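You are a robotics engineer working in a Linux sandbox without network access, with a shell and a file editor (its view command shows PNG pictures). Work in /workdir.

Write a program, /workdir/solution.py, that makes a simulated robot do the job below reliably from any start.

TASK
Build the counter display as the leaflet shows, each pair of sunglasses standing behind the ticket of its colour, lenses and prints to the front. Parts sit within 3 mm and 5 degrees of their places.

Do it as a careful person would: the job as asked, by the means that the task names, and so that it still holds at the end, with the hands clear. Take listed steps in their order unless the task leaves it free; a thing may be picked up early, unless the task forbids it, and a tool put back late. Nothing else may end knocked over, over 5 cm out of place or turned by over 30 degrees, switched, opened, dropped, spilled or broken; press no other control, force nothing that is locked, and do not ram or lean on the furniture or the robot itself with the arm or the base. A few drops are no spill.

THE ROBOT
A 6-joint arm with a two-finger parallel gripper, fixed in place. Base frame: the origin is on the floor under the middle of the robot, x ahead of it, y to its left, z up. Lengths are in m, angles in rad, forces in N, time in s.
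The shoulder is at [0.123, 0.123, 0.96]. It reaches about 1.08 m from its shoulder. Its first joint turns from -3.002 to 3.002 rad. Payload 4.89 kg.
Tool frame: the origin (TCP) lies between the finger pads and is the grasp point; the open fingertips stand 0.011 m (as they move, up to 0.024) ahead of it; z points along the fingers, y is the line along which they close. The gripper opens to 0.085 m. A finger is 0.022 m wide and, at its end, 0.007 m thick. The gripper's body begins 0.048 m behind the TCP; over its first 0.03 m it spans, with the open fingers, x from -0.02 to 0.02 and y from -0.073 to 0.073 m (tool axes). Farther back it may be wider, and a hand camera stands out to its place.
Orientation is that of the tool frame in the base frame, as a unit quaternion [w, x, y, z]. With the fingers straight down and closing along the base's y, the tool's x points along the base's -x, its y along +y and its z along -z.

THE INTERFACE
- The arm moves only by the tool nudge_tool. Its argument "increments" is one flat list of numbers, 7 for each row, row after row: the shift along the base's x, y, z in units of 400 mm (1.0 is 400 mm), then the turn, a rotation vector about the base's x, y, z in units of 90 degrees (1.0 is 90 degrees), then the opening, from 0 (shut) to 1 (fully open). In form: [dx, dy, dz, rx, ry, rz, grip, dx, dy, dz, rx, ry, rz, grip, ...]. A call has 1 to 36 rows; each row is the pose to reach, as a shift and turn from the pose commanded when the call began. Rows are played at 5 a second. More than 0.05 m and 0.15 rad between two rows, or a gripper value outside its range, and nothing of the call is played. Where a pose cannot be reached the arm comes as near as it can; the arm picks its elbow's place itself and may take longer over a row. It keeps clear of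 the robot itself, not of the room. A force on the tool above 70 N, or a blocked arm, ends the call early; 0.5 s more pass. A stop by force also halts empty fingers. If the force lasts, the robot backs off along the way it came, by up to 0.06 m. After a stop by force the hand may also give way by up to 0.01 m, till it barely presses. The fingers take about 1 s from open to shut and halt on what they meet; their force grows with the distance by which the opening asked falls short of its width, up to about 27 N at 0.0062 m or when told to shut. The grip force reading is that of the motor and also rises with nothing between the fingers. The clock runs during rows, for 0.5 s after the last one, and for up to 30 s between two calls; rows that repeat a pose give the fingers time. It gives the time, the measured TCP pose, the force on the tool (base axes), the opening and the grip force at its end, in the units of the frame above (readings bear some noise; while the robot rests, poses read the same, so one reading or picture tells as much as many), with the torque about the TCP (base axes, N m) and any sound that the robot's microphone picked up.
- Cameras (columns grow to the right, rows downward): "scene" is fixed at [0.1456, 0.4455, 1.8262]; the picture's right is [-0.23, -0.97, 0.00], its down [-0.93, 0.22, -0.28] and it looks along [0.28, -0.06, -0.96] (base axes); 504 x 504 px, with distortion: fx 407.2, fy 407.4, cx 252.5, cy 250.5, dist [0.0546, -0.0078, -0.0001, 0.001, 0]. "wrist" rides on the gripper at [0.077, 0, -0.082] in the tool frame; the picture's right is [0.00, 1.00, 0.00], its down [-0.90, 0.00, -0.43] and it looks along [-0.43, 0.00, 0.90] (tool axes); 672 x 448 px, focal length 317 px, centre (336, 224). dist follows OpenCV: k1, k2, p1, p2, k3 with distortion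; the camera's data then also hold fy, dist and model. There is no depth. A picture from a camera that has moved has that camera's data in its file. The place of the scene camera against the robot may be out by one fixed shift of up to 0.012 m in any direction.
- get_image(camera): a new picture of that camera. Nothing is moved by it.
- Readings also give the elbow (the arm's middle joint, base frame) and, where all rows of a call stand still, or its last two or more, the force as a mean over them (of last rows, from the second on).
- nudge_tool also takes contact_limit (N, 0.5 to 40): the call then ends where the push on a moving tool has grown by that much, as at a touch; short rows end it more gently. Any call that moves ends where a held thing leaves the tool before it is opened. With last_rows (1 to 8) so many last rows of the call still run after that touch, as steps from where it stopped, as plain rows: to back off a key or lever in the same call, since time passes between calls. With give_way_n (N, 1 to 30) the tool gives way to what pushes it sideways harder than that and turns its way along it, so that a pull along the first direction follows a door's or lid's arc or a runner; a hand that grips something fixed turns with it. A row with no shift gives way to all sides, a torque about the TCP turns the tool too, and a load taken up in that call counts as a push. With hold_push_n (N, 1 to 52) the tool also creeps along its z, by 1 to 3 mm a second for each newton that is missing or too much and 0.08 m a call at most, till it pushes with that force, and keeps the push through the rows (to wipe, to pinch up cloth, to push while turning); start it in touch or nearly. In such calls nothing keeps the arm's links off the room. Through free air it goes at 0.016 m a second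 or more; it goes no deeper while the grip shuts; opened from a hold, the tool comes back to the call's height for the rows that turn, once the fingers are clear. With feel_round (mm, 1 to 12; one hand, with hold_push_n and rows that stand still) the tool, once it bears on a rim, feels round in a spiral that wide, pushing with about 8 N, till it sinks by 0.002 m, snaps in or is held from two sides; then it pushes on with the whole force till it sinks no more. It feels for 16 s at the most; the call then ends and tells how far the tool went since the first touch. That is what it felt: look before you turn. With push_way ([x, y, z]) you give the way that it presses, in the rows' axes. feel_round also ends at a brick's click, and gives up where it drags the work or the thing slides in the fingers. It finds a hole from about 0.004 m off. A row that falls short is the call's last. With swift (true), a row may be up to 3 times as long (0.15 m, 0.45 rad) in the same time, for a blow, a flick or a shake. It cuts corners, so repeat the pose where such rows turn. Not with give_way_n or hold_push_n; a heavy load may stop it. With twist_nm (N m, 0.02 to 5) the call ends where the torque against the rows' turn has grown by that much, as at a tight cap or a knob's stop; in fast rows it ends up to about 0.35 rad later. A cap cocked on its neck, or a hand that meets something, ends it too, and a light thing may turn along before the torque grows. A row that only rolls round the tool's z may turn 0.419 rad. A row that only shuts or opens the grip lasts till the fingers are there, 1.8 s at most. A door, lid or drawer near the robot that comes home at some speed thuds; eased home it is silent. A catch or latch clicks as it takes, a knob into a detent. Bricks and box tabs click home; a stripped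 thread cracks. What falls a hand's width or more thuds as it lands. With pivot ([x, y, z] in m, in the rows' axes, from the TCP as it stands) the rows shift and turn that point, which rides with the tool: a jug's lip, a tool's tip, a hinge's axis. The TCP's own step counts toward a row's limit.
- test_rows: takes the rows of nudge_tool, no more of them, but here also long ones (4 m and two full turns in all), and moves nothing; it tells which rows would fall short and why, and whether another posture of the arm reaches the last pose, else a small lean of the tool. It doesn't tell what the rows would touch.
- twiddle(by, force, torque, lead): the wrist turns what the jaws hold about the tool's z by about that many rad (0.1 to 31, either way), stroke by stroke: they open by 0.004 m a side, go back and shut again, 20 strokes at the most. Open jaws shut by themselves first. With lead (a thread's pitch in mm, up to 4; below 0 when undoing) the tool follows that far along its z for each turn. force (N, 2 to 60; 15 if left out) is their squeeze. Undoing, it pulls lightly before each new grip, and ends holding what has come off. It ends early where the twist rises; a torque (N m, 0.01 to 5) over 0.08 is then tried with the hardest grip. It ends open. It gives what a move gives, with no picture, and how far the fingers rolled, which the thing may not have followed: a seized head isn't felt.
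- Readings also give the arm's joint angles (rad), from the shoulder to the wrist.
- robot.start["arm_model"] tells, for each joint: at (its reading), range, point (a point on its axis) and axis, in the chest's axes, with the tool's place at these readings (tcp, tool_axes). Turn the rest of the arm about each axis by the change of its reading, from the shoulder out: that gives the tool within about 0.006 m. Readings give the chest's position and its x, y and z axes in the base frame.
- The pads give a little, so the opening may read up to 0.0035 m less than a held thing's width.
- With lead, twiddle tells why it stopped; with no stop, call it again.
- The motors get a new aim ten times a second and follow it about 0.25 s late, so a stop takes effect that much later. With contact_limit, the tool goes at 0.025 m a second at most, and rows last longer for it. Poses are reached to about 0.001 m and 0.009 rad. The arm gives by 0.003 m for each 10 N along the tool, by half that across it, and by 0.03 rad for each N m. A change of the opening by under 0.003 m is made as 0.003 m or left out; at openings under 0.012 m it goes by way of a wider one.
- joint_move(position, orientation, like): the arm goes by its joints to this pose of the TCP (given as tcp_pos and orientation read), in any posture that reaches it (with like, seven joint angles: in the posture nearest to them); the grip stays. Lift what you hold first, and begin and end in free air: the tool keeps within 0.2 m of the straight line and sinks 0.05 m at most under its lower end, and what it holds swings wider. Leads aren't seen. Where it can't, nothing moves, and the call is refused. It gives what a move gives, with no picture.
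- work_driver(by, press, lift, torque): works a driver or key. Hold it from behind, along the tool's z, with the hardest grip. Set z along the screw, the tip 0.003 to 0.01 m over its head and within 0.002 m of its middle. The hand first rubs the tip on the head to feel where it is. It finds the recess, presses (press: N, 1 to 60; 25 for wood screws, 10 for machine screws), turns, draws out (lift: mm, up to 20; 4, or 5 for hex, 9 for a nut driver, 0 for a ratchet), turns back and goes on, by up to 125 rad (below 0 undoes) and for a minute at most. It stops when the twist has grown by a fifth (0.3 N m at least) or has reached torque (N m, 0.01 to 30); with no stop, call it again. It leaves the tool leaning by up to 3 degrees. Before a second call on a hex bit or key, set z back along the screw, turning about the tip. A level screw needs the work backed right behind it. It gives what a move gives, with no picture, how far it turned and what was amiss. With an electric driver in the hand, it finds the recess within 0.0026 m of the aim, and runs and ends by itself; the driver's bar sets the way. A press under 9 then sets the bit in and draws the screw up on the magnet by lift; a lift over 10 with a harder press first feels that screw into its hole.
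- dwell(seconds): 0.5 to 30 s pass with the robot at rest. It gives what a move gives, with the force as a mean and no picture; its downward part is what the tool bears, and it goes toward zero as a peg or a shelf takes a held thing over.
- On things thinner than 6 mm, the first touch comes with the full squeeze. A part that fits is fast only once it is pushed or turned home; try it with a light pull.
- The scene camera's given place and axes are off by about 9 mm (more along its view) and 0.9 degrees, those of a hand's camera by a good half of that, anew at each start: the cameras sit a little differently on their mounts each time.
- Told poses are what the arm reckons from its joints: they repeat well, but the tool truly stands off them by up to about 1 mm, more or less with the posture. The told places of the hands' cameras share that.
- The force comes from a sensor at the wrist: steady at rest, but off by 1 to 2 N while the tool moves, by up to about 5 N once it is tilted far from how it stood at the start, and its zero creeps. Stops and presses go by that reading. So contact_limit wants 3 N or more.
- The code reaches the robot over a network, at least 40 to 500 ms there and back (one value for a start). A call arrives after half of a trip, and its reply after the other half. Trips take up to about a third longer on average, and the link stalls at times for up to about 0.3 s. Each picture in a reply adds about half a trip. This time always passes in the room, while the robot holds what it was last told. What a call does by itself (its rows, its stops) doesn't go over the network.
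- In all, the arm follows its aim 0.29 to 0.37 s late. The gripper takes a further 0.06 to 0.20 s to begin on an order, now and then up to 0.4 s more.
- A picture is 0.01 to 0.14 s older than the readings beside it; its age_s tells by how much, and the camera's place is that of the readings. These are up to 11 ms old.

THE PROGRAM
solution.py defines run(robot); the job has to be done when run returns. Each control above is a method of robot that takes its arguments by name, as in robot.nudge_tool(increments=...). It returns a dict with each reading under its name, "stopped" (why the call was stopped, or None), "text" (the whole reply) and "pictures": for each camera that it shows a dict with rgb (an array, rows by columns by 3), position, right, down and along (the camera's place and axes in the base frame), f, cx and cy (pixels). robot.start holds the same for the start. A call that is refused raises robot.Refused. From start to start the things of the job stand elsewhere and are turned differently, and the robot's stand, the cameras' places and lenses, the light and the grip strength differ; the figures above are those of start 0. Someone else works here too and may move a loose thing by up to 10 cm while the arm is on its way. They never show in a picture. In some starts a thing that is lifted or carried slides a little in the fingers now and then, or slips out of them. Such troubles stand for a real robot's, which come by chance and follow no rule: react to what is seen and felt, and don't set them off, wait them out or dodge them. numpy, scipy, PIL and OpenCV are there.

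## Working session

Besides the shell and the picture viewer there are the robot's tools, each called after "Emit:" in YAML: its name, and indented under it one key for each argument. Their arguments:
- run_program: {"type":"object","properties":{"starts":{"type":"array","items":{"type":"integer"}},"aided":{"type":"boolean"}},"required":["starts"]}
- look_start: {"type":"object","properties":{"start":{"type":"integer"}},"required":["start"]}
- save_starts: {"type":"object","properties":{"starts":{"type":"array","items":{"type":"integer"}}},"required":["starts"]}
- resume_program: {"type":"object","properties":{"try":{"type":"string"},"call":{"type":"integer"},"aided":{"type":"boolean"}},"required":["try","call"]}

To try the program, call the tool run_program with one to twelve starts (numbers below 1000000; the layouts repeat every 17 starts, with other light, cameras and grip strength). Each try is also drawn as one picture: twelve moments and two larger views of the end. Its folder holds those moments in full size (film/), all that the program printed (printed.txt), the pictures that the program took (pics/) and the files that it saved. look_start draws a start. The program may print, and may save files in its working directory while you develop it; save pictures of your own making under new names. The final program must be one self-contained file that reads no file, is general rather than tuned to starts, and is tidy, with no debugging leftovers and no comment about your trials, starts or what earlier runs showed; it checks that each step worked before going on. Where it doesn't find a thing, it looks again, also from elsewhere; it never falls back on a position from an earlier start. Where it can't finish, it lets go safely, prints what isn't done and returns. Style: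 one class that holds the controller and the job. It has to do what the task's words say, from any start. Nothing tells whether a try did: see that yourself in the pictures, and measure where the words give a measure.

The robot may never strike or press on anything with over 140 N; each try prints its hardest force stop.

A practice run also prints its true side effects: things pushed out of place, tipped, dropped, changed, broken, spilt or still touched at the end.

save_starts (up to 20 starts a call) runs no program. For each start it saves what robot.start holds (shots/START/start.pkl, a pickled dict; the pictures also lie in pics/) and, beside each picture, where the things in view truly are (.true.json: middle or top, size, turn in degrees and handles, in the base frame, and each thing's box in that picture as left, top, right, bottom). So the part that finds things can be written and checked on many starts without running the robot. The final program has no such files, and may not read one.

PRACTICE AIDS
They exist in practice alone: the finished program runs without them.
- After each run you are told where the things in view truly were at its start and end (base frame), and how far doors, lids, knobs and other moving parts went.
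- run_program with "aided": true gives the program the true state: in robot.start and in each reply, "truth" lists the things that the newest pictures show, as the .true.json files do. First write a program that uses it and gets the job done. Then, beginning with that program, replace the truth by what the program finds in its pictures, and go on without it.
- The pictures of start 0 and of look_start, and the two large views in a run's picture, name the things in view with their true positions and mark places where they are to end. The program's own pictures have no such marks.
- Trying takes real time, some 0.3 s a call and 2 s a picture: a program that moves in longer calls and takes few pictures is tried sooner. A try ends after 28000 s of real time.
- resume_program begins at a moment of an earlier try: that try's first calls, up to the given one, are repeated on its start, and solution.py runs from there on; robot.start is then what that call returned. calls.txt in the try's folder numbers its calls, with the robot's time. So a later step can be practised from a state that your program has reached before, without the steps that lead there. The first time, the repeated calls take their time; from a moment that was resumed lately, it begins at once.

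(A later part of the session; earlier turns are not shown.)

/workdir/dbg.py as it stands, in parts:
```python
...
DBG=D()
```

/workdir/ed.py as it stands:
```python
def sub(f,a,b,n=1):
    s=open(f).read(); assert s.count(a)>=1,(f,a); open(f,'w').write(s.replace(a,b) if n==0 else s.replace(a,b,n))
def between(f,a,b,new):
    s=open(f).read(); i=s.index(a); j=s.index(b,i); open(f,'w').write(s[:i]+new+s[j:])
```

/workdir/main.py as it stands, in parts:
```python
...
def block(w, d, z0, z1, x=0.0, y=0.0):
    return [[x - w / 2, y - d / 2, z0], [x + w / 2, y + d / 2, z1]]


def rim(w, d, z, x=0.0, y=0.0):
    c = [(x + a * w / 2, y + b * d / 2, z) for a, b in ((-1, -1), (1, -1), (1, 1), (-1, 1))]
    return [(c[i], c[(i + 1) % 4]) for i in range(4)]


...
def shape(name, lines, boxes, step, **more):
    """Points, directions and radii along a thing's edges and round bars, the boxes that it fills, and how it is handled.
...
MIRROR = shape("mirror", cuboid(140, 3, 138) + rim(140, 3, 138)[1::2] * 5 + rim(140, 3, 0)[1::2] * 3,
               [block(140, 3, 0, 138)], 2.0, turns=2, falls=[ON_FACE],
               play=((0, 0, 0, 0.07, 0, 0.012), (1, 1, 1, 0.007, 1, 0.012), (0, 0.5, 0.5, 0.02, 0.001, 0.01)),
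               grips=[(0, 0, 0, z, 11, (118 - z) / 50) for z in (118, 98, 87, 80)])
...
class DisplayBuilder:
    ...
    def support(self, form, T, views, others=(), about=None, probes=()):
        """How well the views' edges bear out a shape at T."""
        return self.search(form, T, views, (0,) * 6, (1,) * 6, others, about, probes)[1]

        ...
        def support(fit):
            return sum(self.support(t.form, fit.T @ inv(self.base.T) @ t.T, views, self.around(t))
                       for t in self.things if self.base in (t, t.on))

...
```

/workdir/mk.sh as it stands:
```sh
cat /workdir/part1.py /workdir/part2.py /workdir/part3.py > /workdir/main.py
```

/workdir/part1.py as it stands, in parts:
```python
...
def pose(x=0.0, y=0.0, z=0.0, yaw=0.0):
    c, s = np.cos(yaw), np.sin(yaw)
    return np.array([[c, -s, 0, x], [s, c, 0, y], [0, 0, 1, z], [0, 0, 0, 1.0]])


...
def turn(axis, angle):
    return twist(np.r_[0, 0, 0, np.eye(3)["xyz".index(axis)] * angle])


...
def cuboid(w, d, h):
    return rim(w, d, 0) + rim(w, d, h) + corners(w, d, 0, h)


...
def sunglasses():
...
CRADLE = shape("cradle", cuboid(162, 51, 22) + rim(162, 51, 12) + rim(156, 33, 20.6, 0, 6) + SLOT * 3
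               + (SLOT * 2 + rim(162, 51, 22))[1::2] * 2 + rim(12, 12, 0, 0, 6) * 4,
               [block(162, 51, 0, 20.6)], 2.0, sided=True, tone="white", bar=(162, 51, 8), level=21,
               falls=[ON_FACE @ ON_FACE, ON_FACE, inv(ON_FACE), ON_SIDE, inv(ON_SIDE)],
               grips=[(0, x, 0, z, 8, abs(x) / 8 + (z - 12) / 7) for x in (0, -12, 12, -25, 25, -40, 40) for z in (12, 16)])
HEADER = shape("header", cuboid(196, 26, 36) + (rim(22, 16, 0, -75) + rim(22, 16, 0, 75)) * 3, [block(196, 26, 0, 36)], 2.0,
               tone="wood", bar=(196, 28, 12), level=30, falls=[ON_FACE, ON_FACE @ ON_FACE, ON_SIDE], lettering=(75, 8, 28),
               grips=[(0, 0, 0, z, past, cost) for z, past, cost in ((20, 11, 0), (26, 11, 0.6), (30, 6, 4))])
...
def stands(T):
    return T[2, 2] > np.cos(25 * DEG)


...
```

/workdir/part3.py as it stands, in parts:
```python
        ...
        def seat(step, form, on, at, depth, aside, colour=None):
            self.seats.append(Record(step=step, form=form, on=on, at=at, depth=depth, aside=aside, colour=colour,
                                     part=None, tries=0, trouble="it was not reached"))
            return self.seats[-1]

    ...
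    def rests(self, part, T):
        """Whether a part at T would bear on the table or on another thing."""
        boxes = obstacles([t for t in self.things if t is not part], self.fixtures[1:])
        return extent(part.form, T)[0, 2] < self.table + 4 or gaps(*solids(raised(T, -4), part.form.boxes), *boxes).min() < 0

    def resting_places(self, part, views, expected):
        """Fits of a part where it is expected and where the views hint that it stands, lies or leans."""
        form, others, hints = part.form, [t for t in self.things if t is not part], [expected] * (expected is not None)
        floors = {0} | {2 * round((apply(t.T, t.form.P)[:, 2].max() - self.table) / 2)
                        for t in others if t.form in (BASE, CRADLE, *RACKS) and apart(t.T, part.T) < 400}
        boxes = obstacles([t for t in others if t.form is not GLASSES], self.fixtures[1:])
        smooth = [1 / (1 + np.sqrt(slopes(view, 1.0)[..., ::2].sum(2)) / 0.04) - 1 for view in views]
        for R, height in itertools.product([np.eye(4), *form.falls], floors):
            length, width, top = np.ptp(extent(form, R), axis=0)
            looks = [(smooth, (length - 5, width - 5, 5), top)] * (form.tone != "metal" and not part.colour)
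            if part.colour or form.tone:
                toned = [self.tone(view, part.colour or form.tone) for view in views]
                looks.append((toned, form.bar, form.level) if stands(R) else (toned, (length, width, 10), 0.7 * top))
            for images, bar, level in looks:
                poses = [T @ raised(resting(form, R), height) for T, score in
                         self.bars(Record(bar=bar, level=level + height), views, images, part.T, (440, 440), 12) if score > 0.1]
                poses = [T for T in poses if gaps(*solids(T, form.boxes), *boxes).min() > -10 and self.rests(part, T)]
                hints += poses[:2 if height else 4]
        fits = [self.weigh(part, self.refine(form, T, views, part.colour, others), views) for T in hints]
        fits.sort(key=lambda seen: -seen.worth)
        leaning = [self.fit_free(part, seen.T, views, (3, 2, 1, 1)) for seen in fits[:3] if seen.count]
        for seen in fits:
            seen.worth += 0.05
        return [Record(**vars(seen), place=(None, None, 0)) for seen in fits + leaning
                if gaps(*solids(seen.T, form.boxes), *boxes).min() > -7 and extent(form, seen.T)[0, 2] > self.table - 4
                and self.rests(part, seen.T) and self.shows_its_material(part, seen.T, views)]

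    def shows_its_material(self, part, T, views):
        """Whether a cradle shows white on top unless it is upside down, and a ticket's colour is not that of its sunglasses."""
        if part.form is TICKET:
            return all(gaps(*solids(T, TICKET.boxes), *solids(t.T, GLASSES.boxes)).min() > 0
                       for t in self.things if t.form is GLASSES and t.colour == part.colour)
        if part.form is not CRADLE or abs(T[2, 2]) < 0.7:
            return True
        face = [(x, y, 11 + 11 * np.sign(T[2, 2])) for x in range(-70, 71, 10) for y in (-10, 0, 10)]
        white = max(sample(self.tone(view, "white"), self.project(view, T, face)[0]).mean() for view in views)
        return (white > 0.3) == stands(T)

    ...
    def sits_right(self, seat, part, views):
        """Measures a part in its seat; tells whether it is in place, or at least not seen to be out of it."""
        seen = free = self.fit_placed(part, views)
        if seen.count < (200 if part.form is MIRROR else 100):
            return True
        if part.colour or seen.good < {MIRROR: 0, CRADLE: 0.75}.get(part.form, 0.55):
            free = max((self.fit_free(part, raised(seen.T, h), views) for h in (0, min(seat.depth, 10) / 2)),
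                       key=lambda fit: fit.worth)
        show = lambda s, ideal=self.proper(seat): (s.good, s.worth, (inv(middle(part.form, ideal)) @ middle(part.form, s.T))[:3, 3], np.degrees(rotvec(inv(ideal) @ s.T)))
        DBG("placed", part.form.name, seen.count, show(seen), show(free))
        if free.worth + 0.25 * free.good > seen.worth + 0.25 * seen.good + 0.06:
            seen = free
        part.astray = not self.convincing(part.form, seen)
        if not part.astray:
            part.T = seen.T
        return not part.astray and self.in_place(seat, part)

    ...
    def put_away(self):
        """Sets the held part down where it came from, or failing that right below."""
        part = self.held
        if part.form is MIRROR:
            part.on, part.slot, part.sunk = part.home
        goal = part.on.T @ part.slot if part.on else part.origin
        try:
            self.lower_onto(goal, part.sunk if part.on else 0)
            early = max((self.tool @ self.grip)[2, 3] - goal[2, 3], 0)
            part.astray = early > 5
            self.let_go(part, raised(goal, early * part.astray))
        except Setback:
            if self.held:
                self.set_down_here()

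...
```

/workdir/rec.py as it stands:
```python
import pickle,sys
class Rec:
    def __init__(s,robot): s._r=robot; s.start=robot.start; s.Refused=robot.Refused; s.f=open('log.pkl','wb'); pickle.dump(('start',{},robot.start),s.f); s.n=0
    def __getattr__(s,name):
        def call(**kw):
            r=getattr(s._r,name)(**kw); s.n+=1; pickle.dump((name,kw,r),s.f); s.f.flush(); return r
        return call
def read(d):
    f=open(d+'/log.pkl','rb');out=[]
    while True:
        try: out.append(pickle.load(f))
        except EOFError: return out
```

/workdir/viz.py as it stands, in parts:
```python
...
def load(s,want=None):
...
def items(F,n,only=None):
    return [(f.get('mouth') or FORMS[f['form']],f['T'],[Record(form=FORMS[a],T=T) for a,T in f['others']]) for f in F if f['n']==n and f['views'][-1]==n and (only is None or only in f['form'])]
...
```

```bash
cd /workdir; awk -F'[# ]' '$2>=155 && $2<=412' runs/085_start212/dbg.txt | grep -v -E " align | travel |  move " | cut -c1-230 | head -110
```

```text
#155 base 0.81 605 [-0.08 -0.48 -0.51] -0.07
#155 placed mirror 565 (0.87 0.66 [-0.43 1.35 0.02] [0.32 -0.22 0.04]) (0.87 0.66 [-0.43 1.35 0.02] [0.32 -0.22 0.04])
#155 ===== header None [0.00 74.0 162.0]
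#159 lettering header None 3.37 9.50 False
#161 lettering header None 3.38 22.5 True
#161 grasp 5.84 [0.00 0.00 39.0] 0.00 48.0
#163 pregrasp 0.32 204 [-3.01 2.71 -0.00] [0.00 -0.00 -1.94]
#163 SETBACK the header is no longer where it was
#163 ===== header None [0.00 74.0 162.0]
#165 moved? header None 0.21 356 0.97 53.9
#169 lettering header None 83.7 16.0 False
#169 grasp 7.15 [0.00 0.00 39.0] 0.00 48.0
#171 pregrasp 0.91 207 [-0.15 0.12 -0.11] [-0.00 0.00 -0.20]
#174 gripped 26.0 26.0 [0.20 0.20 0.30] [0.41 -0.05 -0.33]
#175 anchor 0.98 137 [0.00 0.13 -0.02] -0.01
#177 held header  (0.67 0.99 [0.00 -0.00 0.54] 0.06) 
#178 SETBACK the header left the fingers
#178 ===== header None [0.00 74.0 162.0]
#185 NOTE recover
#191 NOTE ends header 25.0 0.51 0.63 0.13
#191 NOTE recover
#197 base 0.60 1182 [-0.23 -0.04 0.07] 0.00
#197 NOTE ends header 36.0 0.65 0.89 0.14
#197 NOTE recover (0.89 0.62 953 None [-99.1 -73.2 -139.4] [-0.00 0.00 1.00]) (0.74 0.62 1572 None [-99.0 -73.4 -139.7] [0.00 -0.00 -1.00]) (0.91 0.57 953 None [-99.2 -73.2 -139.5] [-0.00 0.00 1.00])
#203 NOTE ends header 3.00 0.60 0.52 0.06
#203 NOTE recover (0.84 0.53 1083 None [0.44 -0.21 0.02] [-0.00 -0.00 1.00]) (0.85 0.49 1083 None [0.48 -0.23 0.17] [0.00 -0.00 1.00]) (0.64 0.47 132 None [227.9 -49.9 -4.68] [-0.00 0.80 -0.50])
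#205 lettering header None 2.68 26.5 False
#207 lettering header None 31.1 14.5 True
#207 grasp 4.96 [0.00 0.00 39.0] 0.00 48.0
#209 pregrasp 0.98 207 [-0.02 0.17 -0.37] [0.00 0.00 -0.01]
#212 gripped 26.0 26.0 [1.20 0.80 -0.90] [-0.02 0.00 -0.27]
#213 anchor 0.97 138 [0.03 0.26 -0.02] -0.06
#215 held header  (0.52 0.88 [-0.00 -0.01 0.36] -0.09) 
#218 held header  (0.52 0.98 [0.00 -0.08 0.15] 0.07) 
#220 held header  (0.47 0.93 [-0.00 -0.07 0.19] 0.04) 
#220 base 0.86 190 [-0.35 0.23 0.46] 0.05
#220 carrier upright 0.72 228 [0.25 0.23 -0.25] [0.04 0.14 0.13]
#220 carrier upright 0.00 1 [-0.12 1.17 -0.11] [0.07 0.01 0.25]
#226 insert (0 0) 9.60 [0.50 0.70 -0.30] [0.39 0.15 9.60]
#228 held header J (0.57 0.96 [0.00 -0.02 0.44] -0.05) 
#230 held header J (0.54 0.94 [-0.00 -0.08 0.01] 0.10) 
#232 held header  (0.52 0.99 [0.00 -0.10 0.12] 0.07) 
#234 held header  (0.47 0.93 [-0.00 -0.08 0.21] 0.04) 
#234 base 0.88 191 [-0.04 0.02 -0.02] 0.00
#234 carrier upright 0.68 224 [0.23 -0.04 -0.14] [-0.04 0.10 0.16]
#234 carrier upright 0.00 0 [-0.09 1.08 -0.11] [0.10 0.02 0.28]
#240 insert (0 0) 9.39 [1.50 -0.60 -0.30] [0.13 -0.16 9.39]
#242 held header J (0.58 0.97 [0.00 -0.04 0.44] -0.06) 
#247 insert (1.20 0) 9.29 [0.80 -0.40 -0.20] [1.22 1.18 9.06]
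#249 held header J (0.58 0.97 [-0.00 -0.05 0.46] -0.06) 
#254 insert (-1.20 0) 9.39 [1.10 0.70 0.00] [-1.47 0.52 9.14]
#256 held header J (0.57 0.97 [0.00 -0.06 0.46] -0.05) 
#261 insert (0 1.20) 9.29 [0.30 0.10 0.30] [0.28 1.05 9.04]
#263 held header J (0.58 0.99 [0.00 -0.07 0.45] -0.04) 
#265 insert (0 -1.20) 9.39 [1.20 -0.20 0.10] [-0.10 -1.20 9.15]
#267 held header J (0.54 0.96 [0.00 -0.07 0.45] -0.03) 
#269 held header J (0.55 0.93 [-0.00 -0.12 -0.02] 0.11) 
#271 held header  (0.48 0.96 [-0.00 -0.13 0.12] 0.05) 
#273 held header  (0.48 0.92 [-0.00 -0.12 0.22] 0.05) 
#273 base 0.90 193 [0.42 -0.14 -0.02] -0.01
#273 carrier upright 0.72 224 [0.23 -0.19 -0.05] [-0.09 0.11 -0.02]
#273 carrier upright 0.00 1 [-0.12 1.17 -0.11] [0.07 0.01 0.25]
#278 insert (0 0) 9.40 [0.70 0.20 -0.60] [0.41 0.35 9.40]
#280 held header J (0.56 0.97 [0.00 -0.08 0.45] -0.05) 
#282 insert (2.40 0) 9.40 [0.50 -0.10 -1.00] [2.30 0.35 9.17]
#284 held header J (0.57 0.98 [0.00 -0.08 0.46] -0.06) 
#288 insert (-2.40 0) 9.50 [1.20 0.00 -0.90] [-2.45 0.48 9.26]
#290 held header J (0.56 0.97 [0.00 -0.08 0.46] -0.05) 
#292 insert (0 2.40) 9.30 [0.00 -0.20 -0.40] [-0.61 2.49 9.06]
#294 held header J (0.59 0.99 [0.00 -0.08 0.46] -0.06) 
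#299 insert (0 -2.40) 9.40 [0.70 0.00 -0.10] [-0.07 -1.97 9.17]
#301 held header J (0.52 0.95 [0.00 -0.12 0.15] 0.06) 
#303 held header J (0.56 0.97 [-0.00 -0.14 -0.01] 0.10) 
#305 held header  (0.49 0.95 [-0.00 -0.14 0.10] 0.02) 
#307 held header  (0.48 0.96 [-0.00 -0.14 0.19] 0.04) 
#307 base 0.90 191 [-0.47 0.23 -0.00] 0.01
#307 carrier upright 0.73 226 [0.27 -0.22 0.01] [-0.10 0.11 -0.09]
#307 carrier upright 0.00 2 [-0.11 1.16 -0.11] [0.07 0.02 0.25]
#310 insert (1.50 1.50) 9.44 [1.40 -0.20 0.10] [1.74 1.57 9.44]
#312 held header J (0.59 0.99 [0.00 -0.09 0.45] -0.06) 
#317 insert (-1.50 -1.50) 9.34 [0.90 0.10 -0.50] [-1.60 -0.87 9.07]
#319 held header J (0.54 0.96 [0.00 -0.09 0.43] -0.05) 
#323 insert (1.50 -1.50) 9.34 [1.20 -0.40 -0.20] [1.94 -1.60 9.10]
#325 held header J (0.51 0.96 [0.00 -0.10 0.36] -0.02) 
#327 insert (-1.50 1.50) 9.54 [0.80 0.10 0.50] [-1.49 1.96 9.37]
#329 held header J (0.59 0.98 [0.00 -0.10 0.44] -0.06) 
#334 insert (3.60 0) 9.44 [1.10 -0.10 0.20] [3.21 0.33 9.18]
#336 held header J (0.59 0.97 [0.00 -0.09 0.43] -0.06) 
#340 insert (-3.60 0) 9.24 [0.20 0.20 -0.30] [-3.74 0.48 8.99]
#342 held header J (0.57 0.97 [0.00 -0.09 0.44] -0.06) 
#344 held header J (0.52 0.98 [0.00 -0.11 0.34] -0.03) 
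#344 SETBACK the header did not go into its seat
#347 held header  (0.50 0.89 [-0.00 -0.13 0.17] -0.06) 
#348 rested [1.10 0.80 -0.90] [0.09 0.21 -0.66]
#350 ===== header None [0.00 74.0 162.0]
#358 lettering header None 17.2 13.5 False
#360 lettering header None 3.97 26.5 True
#360 grasp 12.2 [0.00 0.00 48.0] 0.00 48.0
#362 NOTE ends header 18.0 0.50 0.50 0.15
#362 pregrasp 0.50 225 [20.8 -3.60 -0.02] [0.00 -0.00 1.05]
#362 SETBACK the header is no longer where it was
#362 ===== header None [0.00 74.0 162.0]
#366 lettering header None 19.0 19.0 True
#368 lettering header None 5.03 26.5 False
#368 grasp 11.7 [0.00 0.00 48.0] 0.00 48.0
#370 NOTE ends header 16.0 0.49 0.49 0.19
#370 pregrasp 0.49 224 [16.2 1.14 0.00] [-0.00 -0.00 1.01]
#370 SETBACK the header is no longer where it was
#370 ===== header None [0.00 74.0 162.0]
#374 lettering header None 19.4 18.5 True
```

```bash
cd /workdir; python3 viz.py runs/085_start212 1.3 2 169: 197 203 205: 207: 209 
```

```text
(no output)
```

View /workdir/v/a.png

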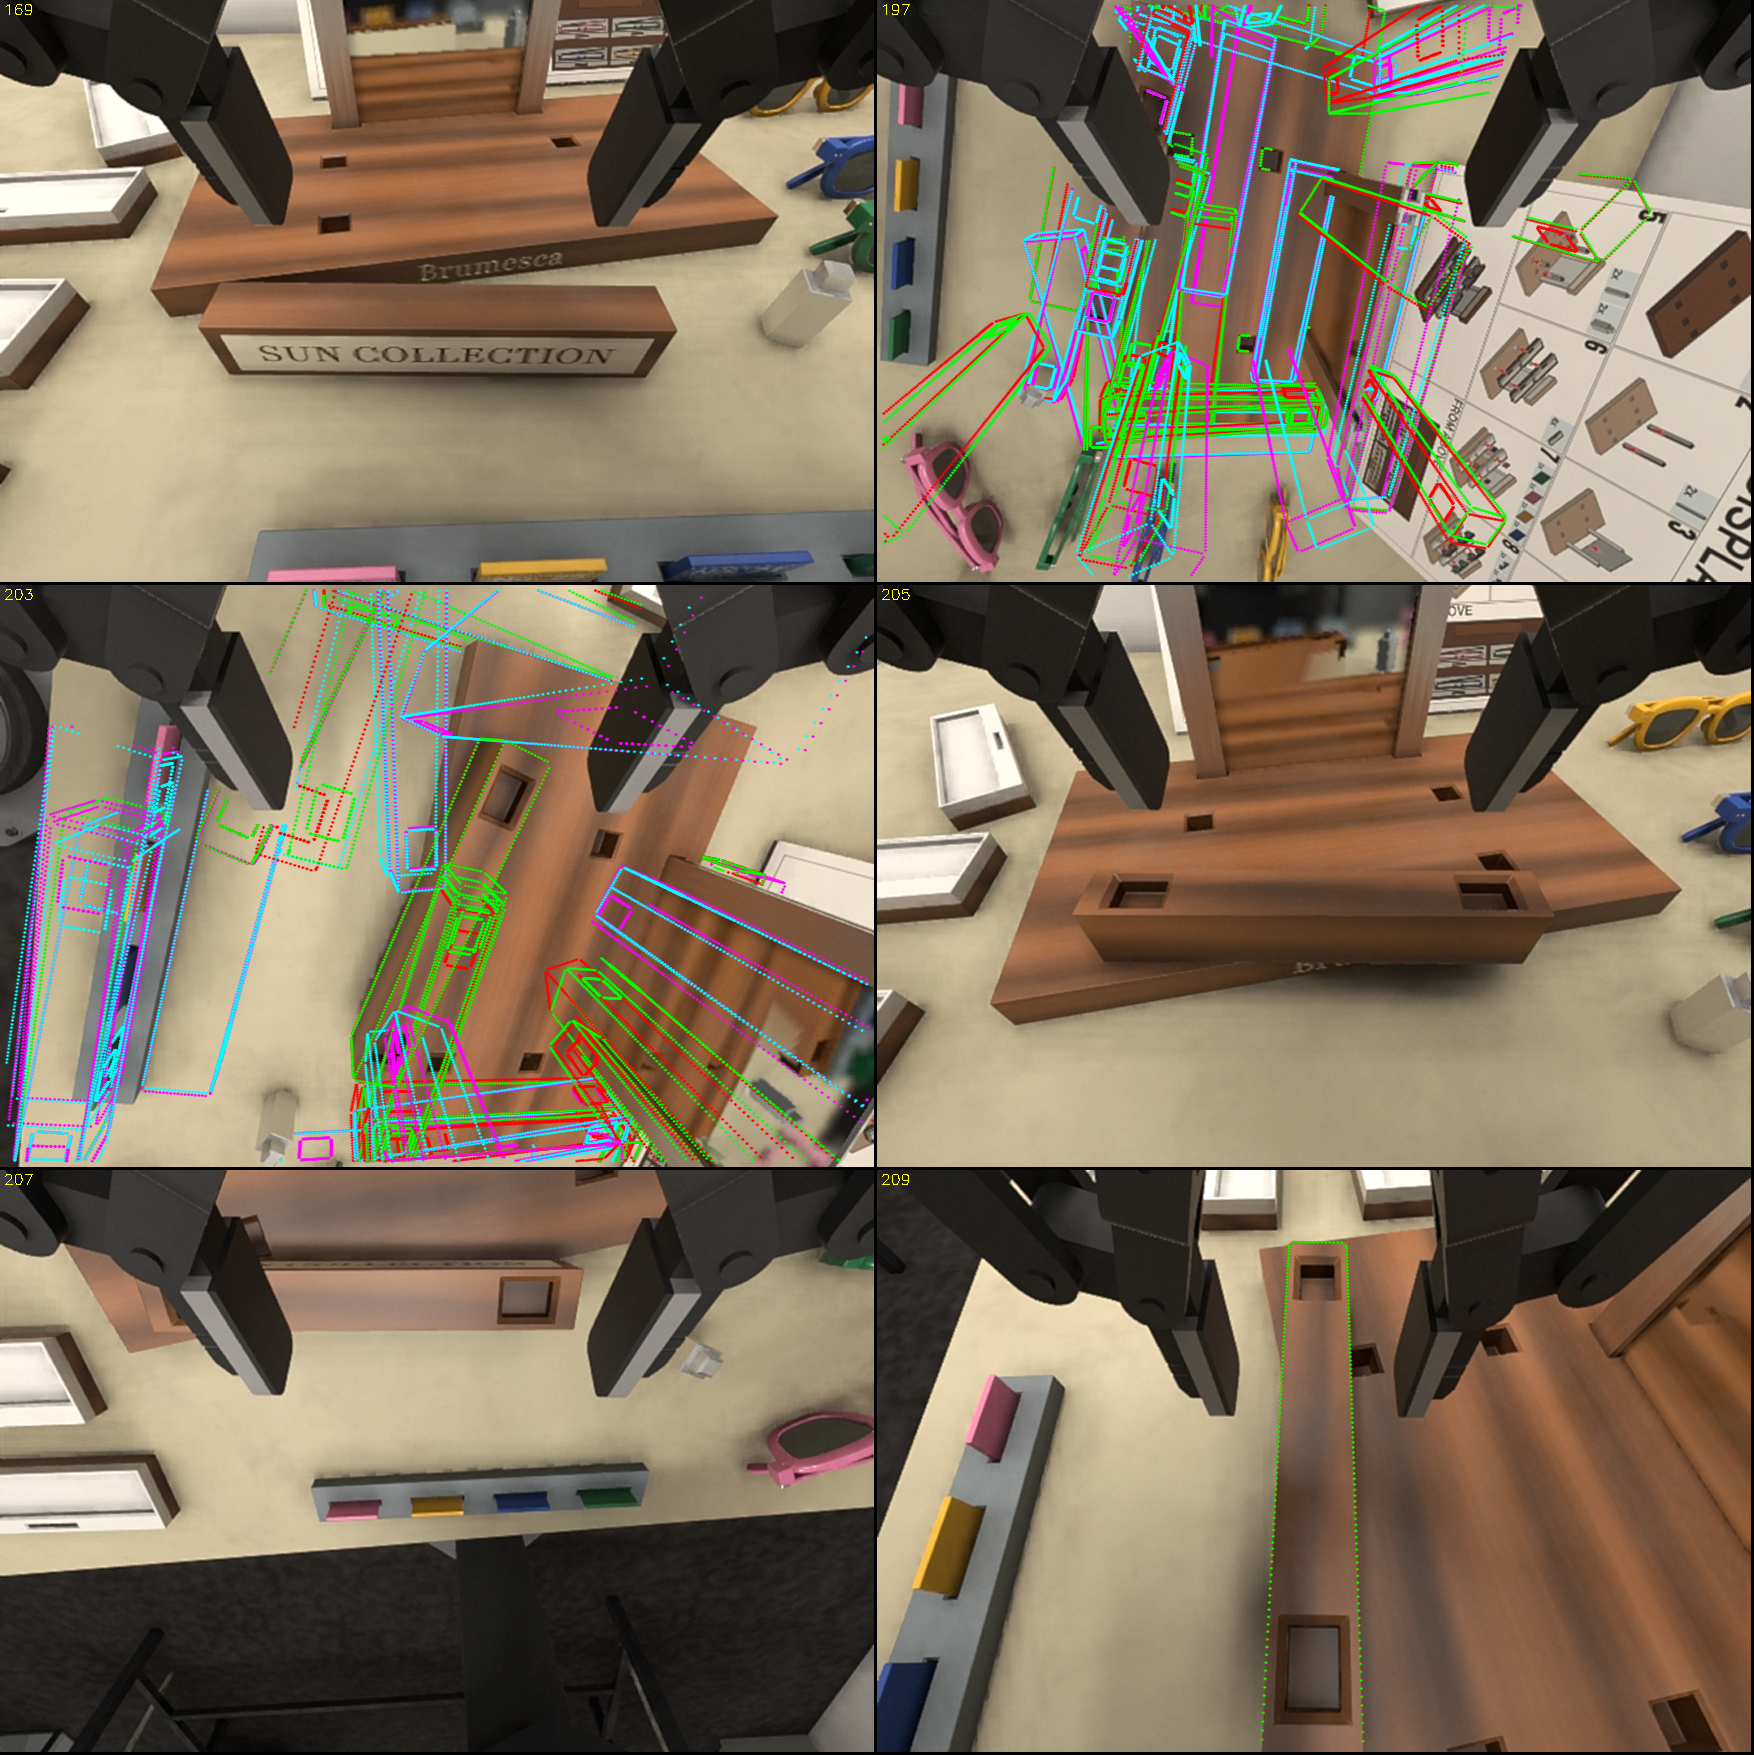

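```bash
cd /workdir; cat > so.py <<'E'
from viz import *
c,V,F,L=load('runs/085_start212',{193,195,197,199,201,203,205,207,209,171,169})
f=[f for f in F if f['n']==209 and f['form']=='header'][-1]
T=f['T'];print(T[:3,3],f['good'])
for n in (199,201,203,205,207,209):
    v=V[n]
    out=[]
    for w in np.arange(18,32,1.):
        for d in np.arange(12,25,1.):
            S=shape('s',rim(w,d,36,-75)+rim(w,d,36,75),[block(196,26,0,36)],1.0)
            out.append((c.support(S,T,[v]),w,d))
    out.sort(reverse=True);print(n,[(round(a,2),w,d) for a,w,d in out[:5]])
E
python3 so.py
```

```text
[422.5  560.25 761.52] 0.9806763285024155
199 [(np.float64(0.73), np.float64(27.0), np.float64(20.0)), (np.float64(0.72), np.float64(26.0), np.float64(20.0)), (np.float64(0.72), np.float64(26.0), np.float64(19.0)), (np.float64(0.72), np.float64(27.0), np.float64(19.0)), (np.float64(0.71), np.float64(27.0), np.float64(21.0))]
201 [(np.float64(0.67), np.float64(27.0), np.float64(20.0)), (np.float64(0.66), np.float64(26.0), np.float64(20.0)), (np.float64(0.66), np.float64(27.0), np.float64(21.0)), (np.float64(0.65), np.float64(26.0), np.float64(21.0)), (np.float64(0.65), np.float64(27.0), np.float64(19.0))]
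203 [(np.float64(0.64), np.float64(27.0), np.float64(20.0)), (np.float64(0.63), np.float64(26.0), np.float64(20.0)), (np.float64(0.63), np.float64(27.0), np.float64(21.0)), (np.float64(0.62), np.float64(26.0), np.float64(21.0)), (np.float64(0.61), np.float64(28.0), np.float64(20.0))]
205 [(np.float64(0.55), np.float64(26.0), np.float64(15.0)), (np.float64(0.55), np.float64(26.0), np.float64(16.0)), (np.float64(0.54), np.float64(27.0), np.float64(15.0)), (np.float64(0.53), np.float64(27.0), np.float64(16.0)), (np.float64(0.53), np.float64(25.0), np.float64(15.0))]
207 [(np.float64(0.71), np.float64(27.0), np.float64(20.0)), (np.float64(0.71), np.float64(26.0), np.float64(20.0)), (np.float64(0.71), np.float64(27.0), np.float64(21.0)), (np.float64(0.7), np.float64(26.0), np.float64(21.0)), (np.float64(0.67), np.float64(28.0), np.float64(20.0))]
209 [(np.float64(0.65), np.float64(27.0), np.float64(20.0)), (np.float64(0.63), np.float64(27.0), np.float64(21.0)), (np.float64(0.62), np.float64(26.0), np.float64(20.0)), (np.float64(0.6), np.float64(26.0), np.float64(21.0)), (np.float64(0.59), np.float64(28.0), np.float64(20.0))]
```

```bash
cd /workdir; cp part1.py p1_v22.py; cp part2.py p2_v22.py; cp part3.py p3_v22.py; cat > e.py <<'E'
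from ed import sub
sub('part1.py','''HEADER = shape("header", cuboid(196, 26, 36) + (rim(22, 16, 0, -75) + rim(22, 16, 0, 75)) * 3, [block(196, 26, 0, 36)], 2.0,
''','''SOCKET_RIMS = rim(26.6, 20.2, 0, -75) + rim(26.6, 20.2, 0, 75)
SOCKETS = shape("sockets", SOCKET_RIMS, [block(196, 26, 0, 36)], 1.0)
HEADER = shape("header", cuboid(196, 26, 36) + SOCKET_RIMS * 3, [block(196, 26, 0, 36)], 2.0,
''')
sub('part3.py','''                and self.rests(part, seen.T) and self.shows_its_material(part, seen.T, views)]

    def shows_its_material(self, part, T, views):
        """Whether a cradle shows white on top unless it is upside down, and a ticket's colour is not that of its sunglasses."""
''','''                and self.rests(part, seen.T) and self.looks_the_part(part, seen.T, views)]

    def looks_the_part(self, part, T, views):
        """Whether the views show the right face of a part at T.

        Only an upright cradle is white on top, only an overturned header has its sockets there,
        and a ticket's colour must not be that of its sunglasses.
        """
''')
sub('part3.py','''        if part.form is not CRADLE or abs(T[2, 2]) < 0.7:
            return True
''','''        if part.form not in (CRADLE, HEADER) or abs(T[2, 2]) < 0.7:
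            return True
        if part.form is HEADER:
            overturned = T @ pose(z=36) @ turn("x", np.pi) if stands(T) else T
            DBG("sockets", stands(T), self.support(SOCKETS, overturned, views))
            return (self.support(SOCKETS, overturned, views) < 0.38) == stands(T)
''')
sub('part3.py','''            part.astray = early > 5
''','''            part.astray |= early > 5
''')
E
python3 e.py; sh mk.sh; cat > so2.py <<'E'
from viz import *
import glob
for d in sorted(glob.glob('runs/08[35]_start*')):
    txt=open(d+'/dbg.txt').read().split('\n')
    ns=[int(l.split()[0][1:]) for l in txt if 'lettering header' in l][:1]
    ns=[ns[0]-2,ns[0]]
    c,V,F,L=load(d,set(ns))
    fs=[f for f in F if f['form']=='header' and f['n']<=ns[0]]
    T=fs[-1]['T']
    T=max(fs[-3:],key=lambda f:f['good'])['T']
    print(d,[round(c.support(SOCKETS,T@pose(z=36)@turn('x',np.pi),[V[n]]),2) for n in ns if n in V])
E
python3 so2.py
```

```text
runs/083_start196 [np.float64(0.06), np.float64(0.08)]
runs/083_start197 [np.float64(0.05), np.float64(0.1)]
runs/083_start198 [np.float64(0.06), np.float64(0.08)]
runs/083_start199 [np.float64(0.04), np.float64(0.13)]
runs/083_start200 [np.float64(0.07), np.float64(0.19)]
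runs/083_start201 [np.float64(0.06), np.float64(0.07)]
runs/083_start202 [np.float64(0.06), np.float64(0.14)]
runs/083_start203 [np.float64(0.05), np.float64(0.07)]
runs/083_start204 [np.float64(0.07), np.float64(0.09)]
runs/083_start205 [np.float64(0.08), np.float64(0.07)]
runs/085_start206 [np.float64(0.06), np.float64(0.08)]
runs/085_start207 [np.float64(0.06), np.float64(0.08)]
runs/085_start208 [np.float64(0.06), np.float64(0.09)]
runs/085_start209 [np.float64(0.05), np.float64(0.07)]
runs/085_start210 [np.float64(0.06), np.float64(0.06)]
runs/085_start211 [np.float64(0.06), np.float64(0.06)]
runs/085_start212 [np.float64(0.05), np.float64(0.17)]
runs/085_start213 [np.float64(0.05), np.float64(0.07)]
runs/085_start214 [np.float64(0.06), np.float64(0.13)]
runs/085_start215 [np.float64(0.06), np.float64(0.07)]
```

```bash
cd /workdir; grep -n -E "NOTE final" runs/08[0-5]*/dbg.txt | cut -c1-200; grep -B14 -A14 -m1 "NOTE final" runs/085_start215/dbg.txt | cut -c1-230; cat runs/085_start215/printed.txt | sort | uniq -c
```

```text
runs/083_start198/dbg.txt:531:#596 NOTE final sunglasses blue [-85.0 -56.3]
runs/083_start198/dbg.txt:571:#624 NOTE final sunglasses blue [-85.0 -56.3]
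runs/083_start200/dbg.txt:513:#563 NOTE final sunglasses pink [-85.0 15.7]
runs/083_start205/dbg.txt:424:#481 NOTE final ticket green [85.0 -9.50]
runs/083_start205/dbg.txt:553:#601 NOTE final sunglasses pink [-85.0 15.7]
runs/083_start205/dbg.txt:615:#652 NOTE final sunglasses pink [-85.0 15.7]
runs/085_start210/dbg.txt:517:#572 NOTE final sunglasses pink [-85.0 15.7]
runs/085_start210/dbg.txt:559:#600 NOTE final sunglasses green [85.0 15.7]
runs/085_start213/dbg.txt:513:#569 NOTE final ticket blue [-85.0 -81.5]
runs/085_start215/dbg.txt:518:#587 NOTE final ticket blue [-85.0 -81.5]
runs/085_start215/dbg.txt:520:#587 NOTE final ticket yellow [85.0 -81.5]
runs/085_start215/dbg.txt:578:#593 NOTE final sunglasses blue [-85.0 -56.3]
runs/085_start215/dbg.txt:580:#593 NOTE final sunglasses yellow [85.0 -56.3]
runs/085_start215/dbg.txt:661:#668 NOTE final sunglasses yellow [85.0 -56.3]
#581 placed sunglasses 1108 (0.66 0.46 [1.73 -0.58 0.11] [0.68 -0.17 0.61]) (0.62 0.48 [2.00 0.08 -0.05] [2.41 0.57 -0.06])
#581 travel None 0 7.38 [32.1 26.2]
#583 travel 0 0 14.5 [26.1 58.6]
#585 travel None 0 12.1 [58.7 45.5]
#587 base 0.88 440 [0.32 -0.37 -0.49] -0.11
#587 placed upright 399 (0.94 0.59 [-0.31 0.47 -0.02] [0.00 -0.10 -0.22]) (0.94 0.59 [-0.31 0.47 -0.02] [0.00 -0.10 -0.22])
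#587 placed upright 379 (0.91 0.56 [0.22 0.69 0.12] [0.01 0.06 -0.19]) (0.91 0.56 [0.22 0.69 0.12] [0.01 0.06 -0.19])
#587 placed mirror 251 (0.95 0.46 [-1.41 0.79 0.24] [-0.13 -0.14 0.03]) (0.95 0.46 [-1.41 0.79 0.24] [-0.13 -0.14 0.03])
#587 placed header 906 (0.86 0.64 [0.10 -0.35 -0.06] [-0.23 -0.04 0.04]) (0.86 0.64 [0.10 -0.35 -0.06] [-0.23 -0.04 0.04])
#587 placed cradle 670 (0.71 0.61 [0.19 1.03 0.09] [-0.05 0.05 -0.04]) (0.83 0.63 [0.11 -0.09 -2.06] [-4.85 0.43 -0.16])
#587 placed cradle 649 (0.78 0.66 [-0.26 0.96 0.31] [0.16 -0.14 0.26]) (0.78 0.66 [-0.26 0.96 0.31] [0.16 -0.14 0.26])
#587 placed cradle 925 (0.97 0.70 [-0.57 0.25 -0.14] [-0.98 -0.16 0.14]) (0.97 0.70 [-0.57 0.25 -0.14] [-0.98 -0.16 0.14])
#587 placed cradle 728 (0.87 0.61 [0.19 0.15 0.14] [-0.05 0.20 0.21]) (0.87 0.61 [0.19 0.15 0.14] [-0.05 0.20 0.21])
#587 placed ticket 143 (0.77 0.54 [-0.40 -0.48 -0.41] [0.09 -0.02 0.65]) (0.96 0.58 [-1.71 -1.94 -0.53] [-6.56 9.15 -0.92])
#587 NOTE final ticket blue [-85.0 -81.5]
#587 placed ticket 128 (0.49 0.38 [-2.09 2.54 -0.13] [-0.45 0.28 -0.46]) (0.52 0.49 [-2.22 4.13 2.64] [-3.81 11.5 -12.3])
#587 NOTE final ticket yellow [85.0 -81.5]
#587 placed ticket 162 (0.67 0.53 [-0.39 -0.44 -0.39] [0.80 0.09 -0.62]) (0.79 0.54 [2.84 -0.46 5.01] [1.02 14.8 -0.76])
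#587 placed ticket 159 (0.81 0.50 [-0.01 -0.67 -0.25] [0.12 -0.05 0.87]) (0.88 0.49 [2.99 -0.66 -8.07] [1.59 21.2 1.24])
#587 placed sunglasses 1382 (0.66 0.46 [-0.96 -0.28 -0.35] [0.27 -0.10 -1.22]) (0.66 0.45 [-0.97 -0.26 -0.34] [0.43 -0.13 -1.21])
#587 placed sunglasses 1293 (0.70 0.44 [0.55 0.10 0.04] [0.44 0.12 -1.43]) (0.70 0.44 [0.54 0.07 0.01] [0.37 0.15 -1.44])
#587 placed sunglasses 1375 (0.62 0.44 [0.48 -0.10 0.58] [1.09 0.11 -1.30]) (0.64 0.45 [0.48 0.09 0.81] [1.67 0.11 -1.33])
#587 placed sunglasses 1587 (0.68 0.45 [1.38 -0.54 0.30] [1.07 -0.17 0.46]) (0.66 0.45 [1.35 -0.38 0.45] [1.71 -0.14 0.49])
#587 ===== ticket blue [-85.0 -81.5 57.0]
#587 SETBACK no grasp was found for the ticket
#587 ===== ticket blue [-85.0 -81.5 57.0]
#587 SETBACK no grasp was found for the ticket
#587 ===== ticket blue [-85.0 -81.5 57.0]
#587 SETBACK no grasp was found for the ticket
      1 Not done: step 7, blue ticket: no grasp was found for the ticket.
      1 Not done: step 7, yellow ticket: no grasp was found for the ticket.
      1 Setback in step 3: the header is no longer where it was.
     18 Setback in step 7: no grasp was found for the ticket.
      2 Setback in step 8: the sunglasses does not sit right.
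```

```bash
cd /workdir; cat wrapper_cur.py; grep -n "" runs/085_start212/calls.txt | sed -n 175,181p
```

```text
import sys,os; sys.path.insert(0,'/workdir')
import main,dbg,stage
from main import *
from rec import Rec
def run(robot):
    robot=Rec(robot); dbg.DBG.start(robot)
    job=eval(open('/workdir/resume.txt').read()) if os.path.exists('/workdir/resume.txt') else {}
    if isinstance(job,list):
        here=np.array(robot.start['tcp_pos'])*1000
        job=min(job,key=lambda j:np.linalg.norm(dbg.load('/workdir/runs/'+j['state']+'.pkl')['tool'][:3,3]-here))
    if 'state' in job:
        c=main.DisplayBuilder.__new__(main.DisplayBuilder)
        vars(c).update(dbg.load('/workdir/runs/'+job['state']+'.pkl'));c.robot=robot
        for t in c.things: vars(t).setdefault('origin',t.T)
        vars(c.arm).setdefault('rest',[0.9,-0.095,0.0,2.03,1.93,1.571,0.9]);vars(c.arm).setdefault('fold',np.array([-2.62,3.094]))
        for s in c.seats: vars(s).update(tries=0,trouble=None if s.part else 'not reached')
        vars(c).setdefault('midway',[])
        if not hasattr(c.bench,'edge'):
            top=raised(c.bench.T,c.table-c.bench.T[2,3]);c.bench.T=top;c.bench.edge=top@pose(0,c.bench.low[1]-20+job['edge'][0],0,job['edge'][1]*DEG);c.fixtures[0]=solids(c.bench.edge,EDGE.boxes)
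        if len(c.fixtures)==2:
            (A,a),leaf=c.fixtures;c.fixtures=[(A[:1],a[:1]),(A[1:],a[1:]),leaf]
        c.take_reading(robot.dwell(seconds=0.5))
    else: c=main.DisplayBuilder(robot)
    if 'drop' in job: stage.install(c,robot,job['drop'],job.get('seed',0)+int(abs(c.arm.root[2]*1000+c.tool[0,3]*100))%1000)
    if 'do' in job: exec(job['do'])
    if 'seats' in job:
        if not c.seats: c.take_stock();DBG.state(c)
        for i in job['seats']:
            seat=c.seats[i]
            for _ in range(8):
                if seat.part: break
                try: c.fill(seat)
                except Setback as s:
                    DBG('SETBACK',s)
                    if c.held: c.put_away()
        DBG.state(c)
    else: c.build()
175:175 401.3 s get_image
176:176 404.1 s nudge_tool
177:177 404.5 s get_image
178:178 407.1 s nudge_tool
179:179 408.9 s nudge_tool
180:180 415.5 s nudge_tool
181:181 415.9 s get_image
```

```bash
cd /workdir; python3 - <<'E'
import glob,re
for d in sorted(glob.glob('runs/08[35]_start*')):
    L=open(d+'/dbg.txt').read().split('\n')
    from collections import defaultdict
    g=defaultdict(list)
    for l in L:
        m=re.match(r'#(\d+) placed ticket (\d+) \((\S+) (\S+)',l)
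        if m: g[int(m[1])].append((int(m[2]),m[3]))
    print(d[5:],' | '.join(' '.join('%d/%s'%x for x in v) for k,v in g.items()))
E
```

```text
083_start196 281/0.83 | 284/0.90 | 284/0.83 | 281/0.81 | 431/0.59 430/0.70 423/0.52 432/0.61 | 435/0.74 435/0.82 432/0.70 432/0.69
083_start197 281/0.81 | 279/0.73 | 282/0.87 | 282/0.82 | 435/0.84 435/0.83 432/0.91 432/0.77 | 444/0.76 440/0.85 437/0.93 437/0.92
083_start198 295/0.72 | 294/0.83 | 150/0.63 | 277/0.84 | 428/0.66 432/0.75 450/0.74 440/0.56 | 140/0.79 144/0.78 162/0.73 153/0.82 | 142/0.77 146/0.77 161/0.75 158/0.48 | 144/0.72 146/0.76 162/0.69 158/0.72
083_start199 290/0.81 | 290/0.94 | 286/0.79 | 285/0.85 | 435/0.73 435/0.78 432/0.68 428/0.58 | 444/0.69 435/0.85 432/0.67 432/0.70
083_start200 280/0.81 | 279/0.83 | 279/0.86 | 277/0.86 | 431/0.63 435/0.74 432/0.77 432/0.72 | 435/0.75 435/0.90 432/0.87 437/0.80 | 440/0.78 435/0.89 437/0.82 437/0.76
083_start201 290/0.84 | 290/0.94 | 283/0.94 | 293/0.88 | 435/0.78 435/0.78 432/0.81 432/0.69 | 444/0.77 435/0.86 432/0.86 432/0.80
083_start202 284/0.85 | 290/0.92 | 290/0.91 | 289/0.72 | 435/0.72 434/0.80 432/0.77 432/0.74 | 444/0.75 435/0.83 432/0.80 432/0.78
083_start203 282/0.76 | 290/0.93 | 290/0.94 | 284/0.79 | 425/0.78 435/0.69 441/0.58 441/0.61 | 425/0.65 435/0.71 441/0.73 441/0.70
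083_start204 288/0.91 | 282/0.94 | 284/0.94 | 283/0.95 | 435/0.86 440/0.88 437/0.83 432/0.73 | 434/0.80 440/0.89 437/0.90 437/0.82
083_start205 286/0.78 | 278/0.83 | 279/0.92 | 276/0.89 | 430/0.63 435/0.66 432/0.57 432/0.41 | 272/0.81 | 435/0.68 439/0.67 432/0.56 437/0.47 | 435/0.63 444/0.80 432/0.80 437/0.67 | 435/0.73 444/0.84 432/0.69 437/0.64 | 435/0.78 444/0.79 435/0.73 437/0.69
085_start206 291/0.84 | 286/0.97 | 283/0.90 | 305/0.87 | 435/0.73 435/0.85 432/0.80 432/0.79 | 444/0.76 443/0.88 432/0.88 432/0.80
085_start207 278/0.94 | 282/0.93 | 281/0.94 | 279/0.85 | 435/0.77 435/0.86 432/0.82 432/0.72 | 443/0.74 438/0.87 432/0.90 437/0.82 | 435/0.83 440/0.93 437/0.86 437/0.83
085_start208 290/0.91 | 289/0.92 | 290/0.95 | 290/0.86 | 435/0.80 435/0.88 432/0.79 432/0.67 | 435/0.85 435/0.91 432/0.89 432/0.81
085_start209 294/0.84 | 284/0.95 | 286/0.92 | 291/0.85 | 435/0.78 435/0.85 432/0.80 432/0.81 | 442/0.79 440/0.88 432/0.89 437/0.83
085_start210 275/0.85 | 277/0.91 | 280/0.92 | 277/0.92 | 435/0.74 435/0.86 432/0.73 432/0.66 | 435/0.68 440/0.87 432/0.81 432/0.76 | 440/0.71 440/0.84 441/0.83 437/0.78 | 440/0.70 435/0.88 432/0.79 432/0.73
085_start211 280/0.88 | 290/0.93 | 285/0.93 | 289/0.87 | 435/0.90 435/0.88 432/0.93 437/0.78 | 435/0.87 444/0.62 432/0.91 437/0.87 | 440/0.82 442/0.94 435/0.91 437/0.91
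085_start212 306/0.91 | 290/0.95 | 289/0.80 | 437/0.78 432/0.79 432/0.76 | 444/0.84 435/0.87 437/0.82
085_start213 291/0.78 | 283/0.89 | 285/0.87 | 293/0.80 | 435/0.77 431/0.76 432/0.73 432/0.70 | 444/0.58 435/0.90 432/0.90 432/0.75 | 260/0.90 | 442/0.75 435/0.90 432/0.88 432/0.75
085_start214 292/0.91 | 285/0.96 | 287/0.91 | 278/0.91 | 444/0.67 435/0.77 441/0.73 432/0.58 | 444/0.77 443/0.75 441/0.86 432/0.81 | 440/0.78 444/0.87 437/0.90 432/0.85
085_start215 298/0.77 | 161/0.96 | 283/0.88 | 284/0.73 | 432/0.69 434/0.88 450/0.72 450/0.66 | 143/0.77 128/0.49 162/0.67 159/0.81 | 162/0.76 161/0.86 | 162/0.80 160/0.81
```

```bash
cd /workdir; cat > e.py <<'E'
from ed import sub
sub('part3.py','''        if seen.count < (200 if part.form is MIRROR else 100):
''','''        if seen.count < (200 if part.form is MIRROR or seat.part else 100):
''')
E
python3 e.py; sh mk.sh; echo "dict(state='085_start212/state178',seats=[3])" > resume.txt; cmp solution.py wrapper_cur.py
```

```text
(no output)
```

Emit:
resume_program:
  try: "085_start212"
  call: 178
  aided: true

```text
start 212: the program ran to its end; ended at 915 s after 158 calls; force stops 0; side effects: none; picture: runs/086_start212/film.png
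truly, at the start (base frame, m): display base middle [0.503, 0.61, 0.751], turned -39.0 degrees; short post middle [0.642, 0.199, 0.763], turned -84.0 degrees; display cradle middle [0.158, 0.661, 0.751], turned -49.0 degrees; blue ticket middle [0.372, 0.398, 0.757], turned -47.0 degrees; blue sunglasses middle [0.706, 0.374, 0.764], turned -48.0 degrees; short post middle [0.507, 0.401, 0.763], turned -69.0 degrees; display cradle middle [0.211, 0.731, 0.751], turned -49.0 degrees; yellow ticket middle [0.332, 0.442, 0.757], turned -47.0 degrees; yellow sunglasses middle [0.823, 0.453, 0.764], turned -40.0 degrees; tall post middle [0.843, 0.233, 0.794], turned -40.0 degrees; display cradle middle [0.28, 0.806, 0.751], turned -44.0 degrees; pink ticket middle [0.291, 0.486, 0.757], turned -47.0 degrees; pink sunglasses middle [0.559, 0.267, 0.764], turned 160.0 degrees; tall post middle [0.875, 0.271, 0.794], turned -40.0 degrees; display cradle middle [0.392, 0.893, 0.751], turned 74.0 degrees; green ticket middle [0.413, 0.353, 0.757], turned -47.0 degrees
truly, at the end (base frame, m): display base middle [0.503, 0.61, 0.751], turned -39.0 degrees; short post middle [0.642, 0.199, 0.763], turned -84.0 degrees; blue ticket middle [0.372, 0.398, 0.757], turned -47.0 degrees; blue sunglasses middle [0.706, 0.374, 0.764], turned -48.0 degrees; short post middle [0.507, 0.401, 0.763], turned -69.0 degrees; display cradle middle [0.211, 0.731, 0.751], turned -49.0 degrees; yellow ticket middle [0.332, 0.442, 0.757], turned -47.0 degrees; yellow sunglasses middle [0.823, 0.453, 0.764], turned -40.0 degrees; tall post middle [0.843, 0.233, 0.794], turned -40.0 degrees; display cradle middle [0.28, 0.806, 0.751], turned -44.0 degrees; pink ticket middle [0.291, 0.486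, 0.757], turned -47.0 degrees; pink sunglasses middle [0.559, 0.267, 0.764], turned 160.0 degrees; tall post middle [0.875, 0.271, 0.794], turned -40.0 degrees; display cradle middle [0.392, 0.893, 0.751], turned 74.0 degrees; green ticket middle [0.413, 0.353, 0.757], turned -47.0 degrees; green sunglasses middle [0.625, 0.342, 0.764], turned -56.0 degrees
```

```bash
cd /workdir; ls runs | tail -2; cat runs/086_start212/printed.txt; grep -v -E " align | travel |  move " runs/086_start212/dbg.txt | cut -c1-230 | head -90
```

```text
085_start215
086_start212
#1 ===== header None [0.00 74.0 162.0]
#8 sockets True 0.09
#8 sockets True 0.09
#8 sockets True 0.08
#8 sockets True 0.13
#8 sockets False 0.26
#8 sockets True 0.09
#8 sockets True 0.08
#8 sockets True 0.08
#8 sockets False 0.15
#8 sockets False 0.17
#8 sockets False 0.13
#8 sockets False 0.20
#8 sockets False 0.19
#8 sockets False 0.20
#8 sockets False 0.14
#8 sockets True 0.04
#8 sockets True 0.10
#8 sockets False 0.10
#8 NOTE recover
#14 sockets True 0.07
#14 sockets True 0.12
#14 sockets True 0.13
#14 sockets False 0.26
#14 sockets True 0.10
#14 sockets True 0.09
#14 sockets True 0.08
#14 sockets False 0.07
#14 sockets False 0.16
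#14 sockets False 0.13
#14 sockets True 0.20
#14 sockets True 0.10
#14 sockets False 0.16
#14 sockets True 0.26
#14 sockets False 0.18
#14 sockets False 0.13
#14 sockets False 0.14
#14 sockets True 0.07
#14 sockets False 0.15
#14 NOTE recover (0.49 0.41 365 None [-45.8 239.3 17.0] [0.00 1.00 0.00]) (0.54 0.29 92 None [-42.2 258.4 23.2] [0.10 1.00 0.00])
#20 sockets True 0.08
#20 sockets True 0.07
#20 sockets True 0.05
#20 sockets False 0.10
#20 sockets False 0.10
#20 sockets True 0.07
#20 sockets True 0.09
#20 sockets True 0.12
#20 sockets True 0.09
#20 sockets True 0.12
#20 sockets False 0.27
#20 sockets True 0.09
#20 sockets False 0.13
#20 sockets False 0.13
#20 sockets False 0.12
#20 sockets False 0.10
#20 sockets False 0.09
#20 sockets True 0.09
#20 sockets True 0.09
#20 NOTE ends header 36.0 0.54 0.81 0.29
#20 NOTE ends header 36.0 0.54 0.81 0.28
#20 sockets True 0.65
#20 sockets True 0.65
#20 sockets False 0.20
#20 sockets False 0.21
#20 sockets True 0.11
#20 sockets True 0.15
#20 sockets True 0.11
#20 sockets False 0.14
#20 sockets False 0.12
#20 sockets True 0.10
#20 sockets True 0.11
#20 sockets False 0.14
#20 sockets True 0.11
#20 sockets False 0.10
#20 sockets False 0.14
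#20 sockets True 0.05
#20 sockets True 0.08
#20 sockets False 0.10
#20 sockets False 0.11
#20 sockets True 0.08
#20 sockets True 0.65
#20 sockets True 0.65
#20 NOTE recover (0.53 0.40 725 None [45.4 -108.9 6.04] [-0.00 -0.00 1.00]) (0.55 0.38 814 None [46.9 -110.6 5.42] [0.00 -0.00 1.00]) (0.50 0.39 726 None [45.5 -108.9 5.27] [0.00 -0.00 1.00])
#26 NOTE ends header 45.0 0.60 0.81 0.13
#26 sockets True 0.67
#26 sockets True 0.17
#26 sockets True 0.16
#26 sockets True 0.10
#26 sockets False 0.17
```

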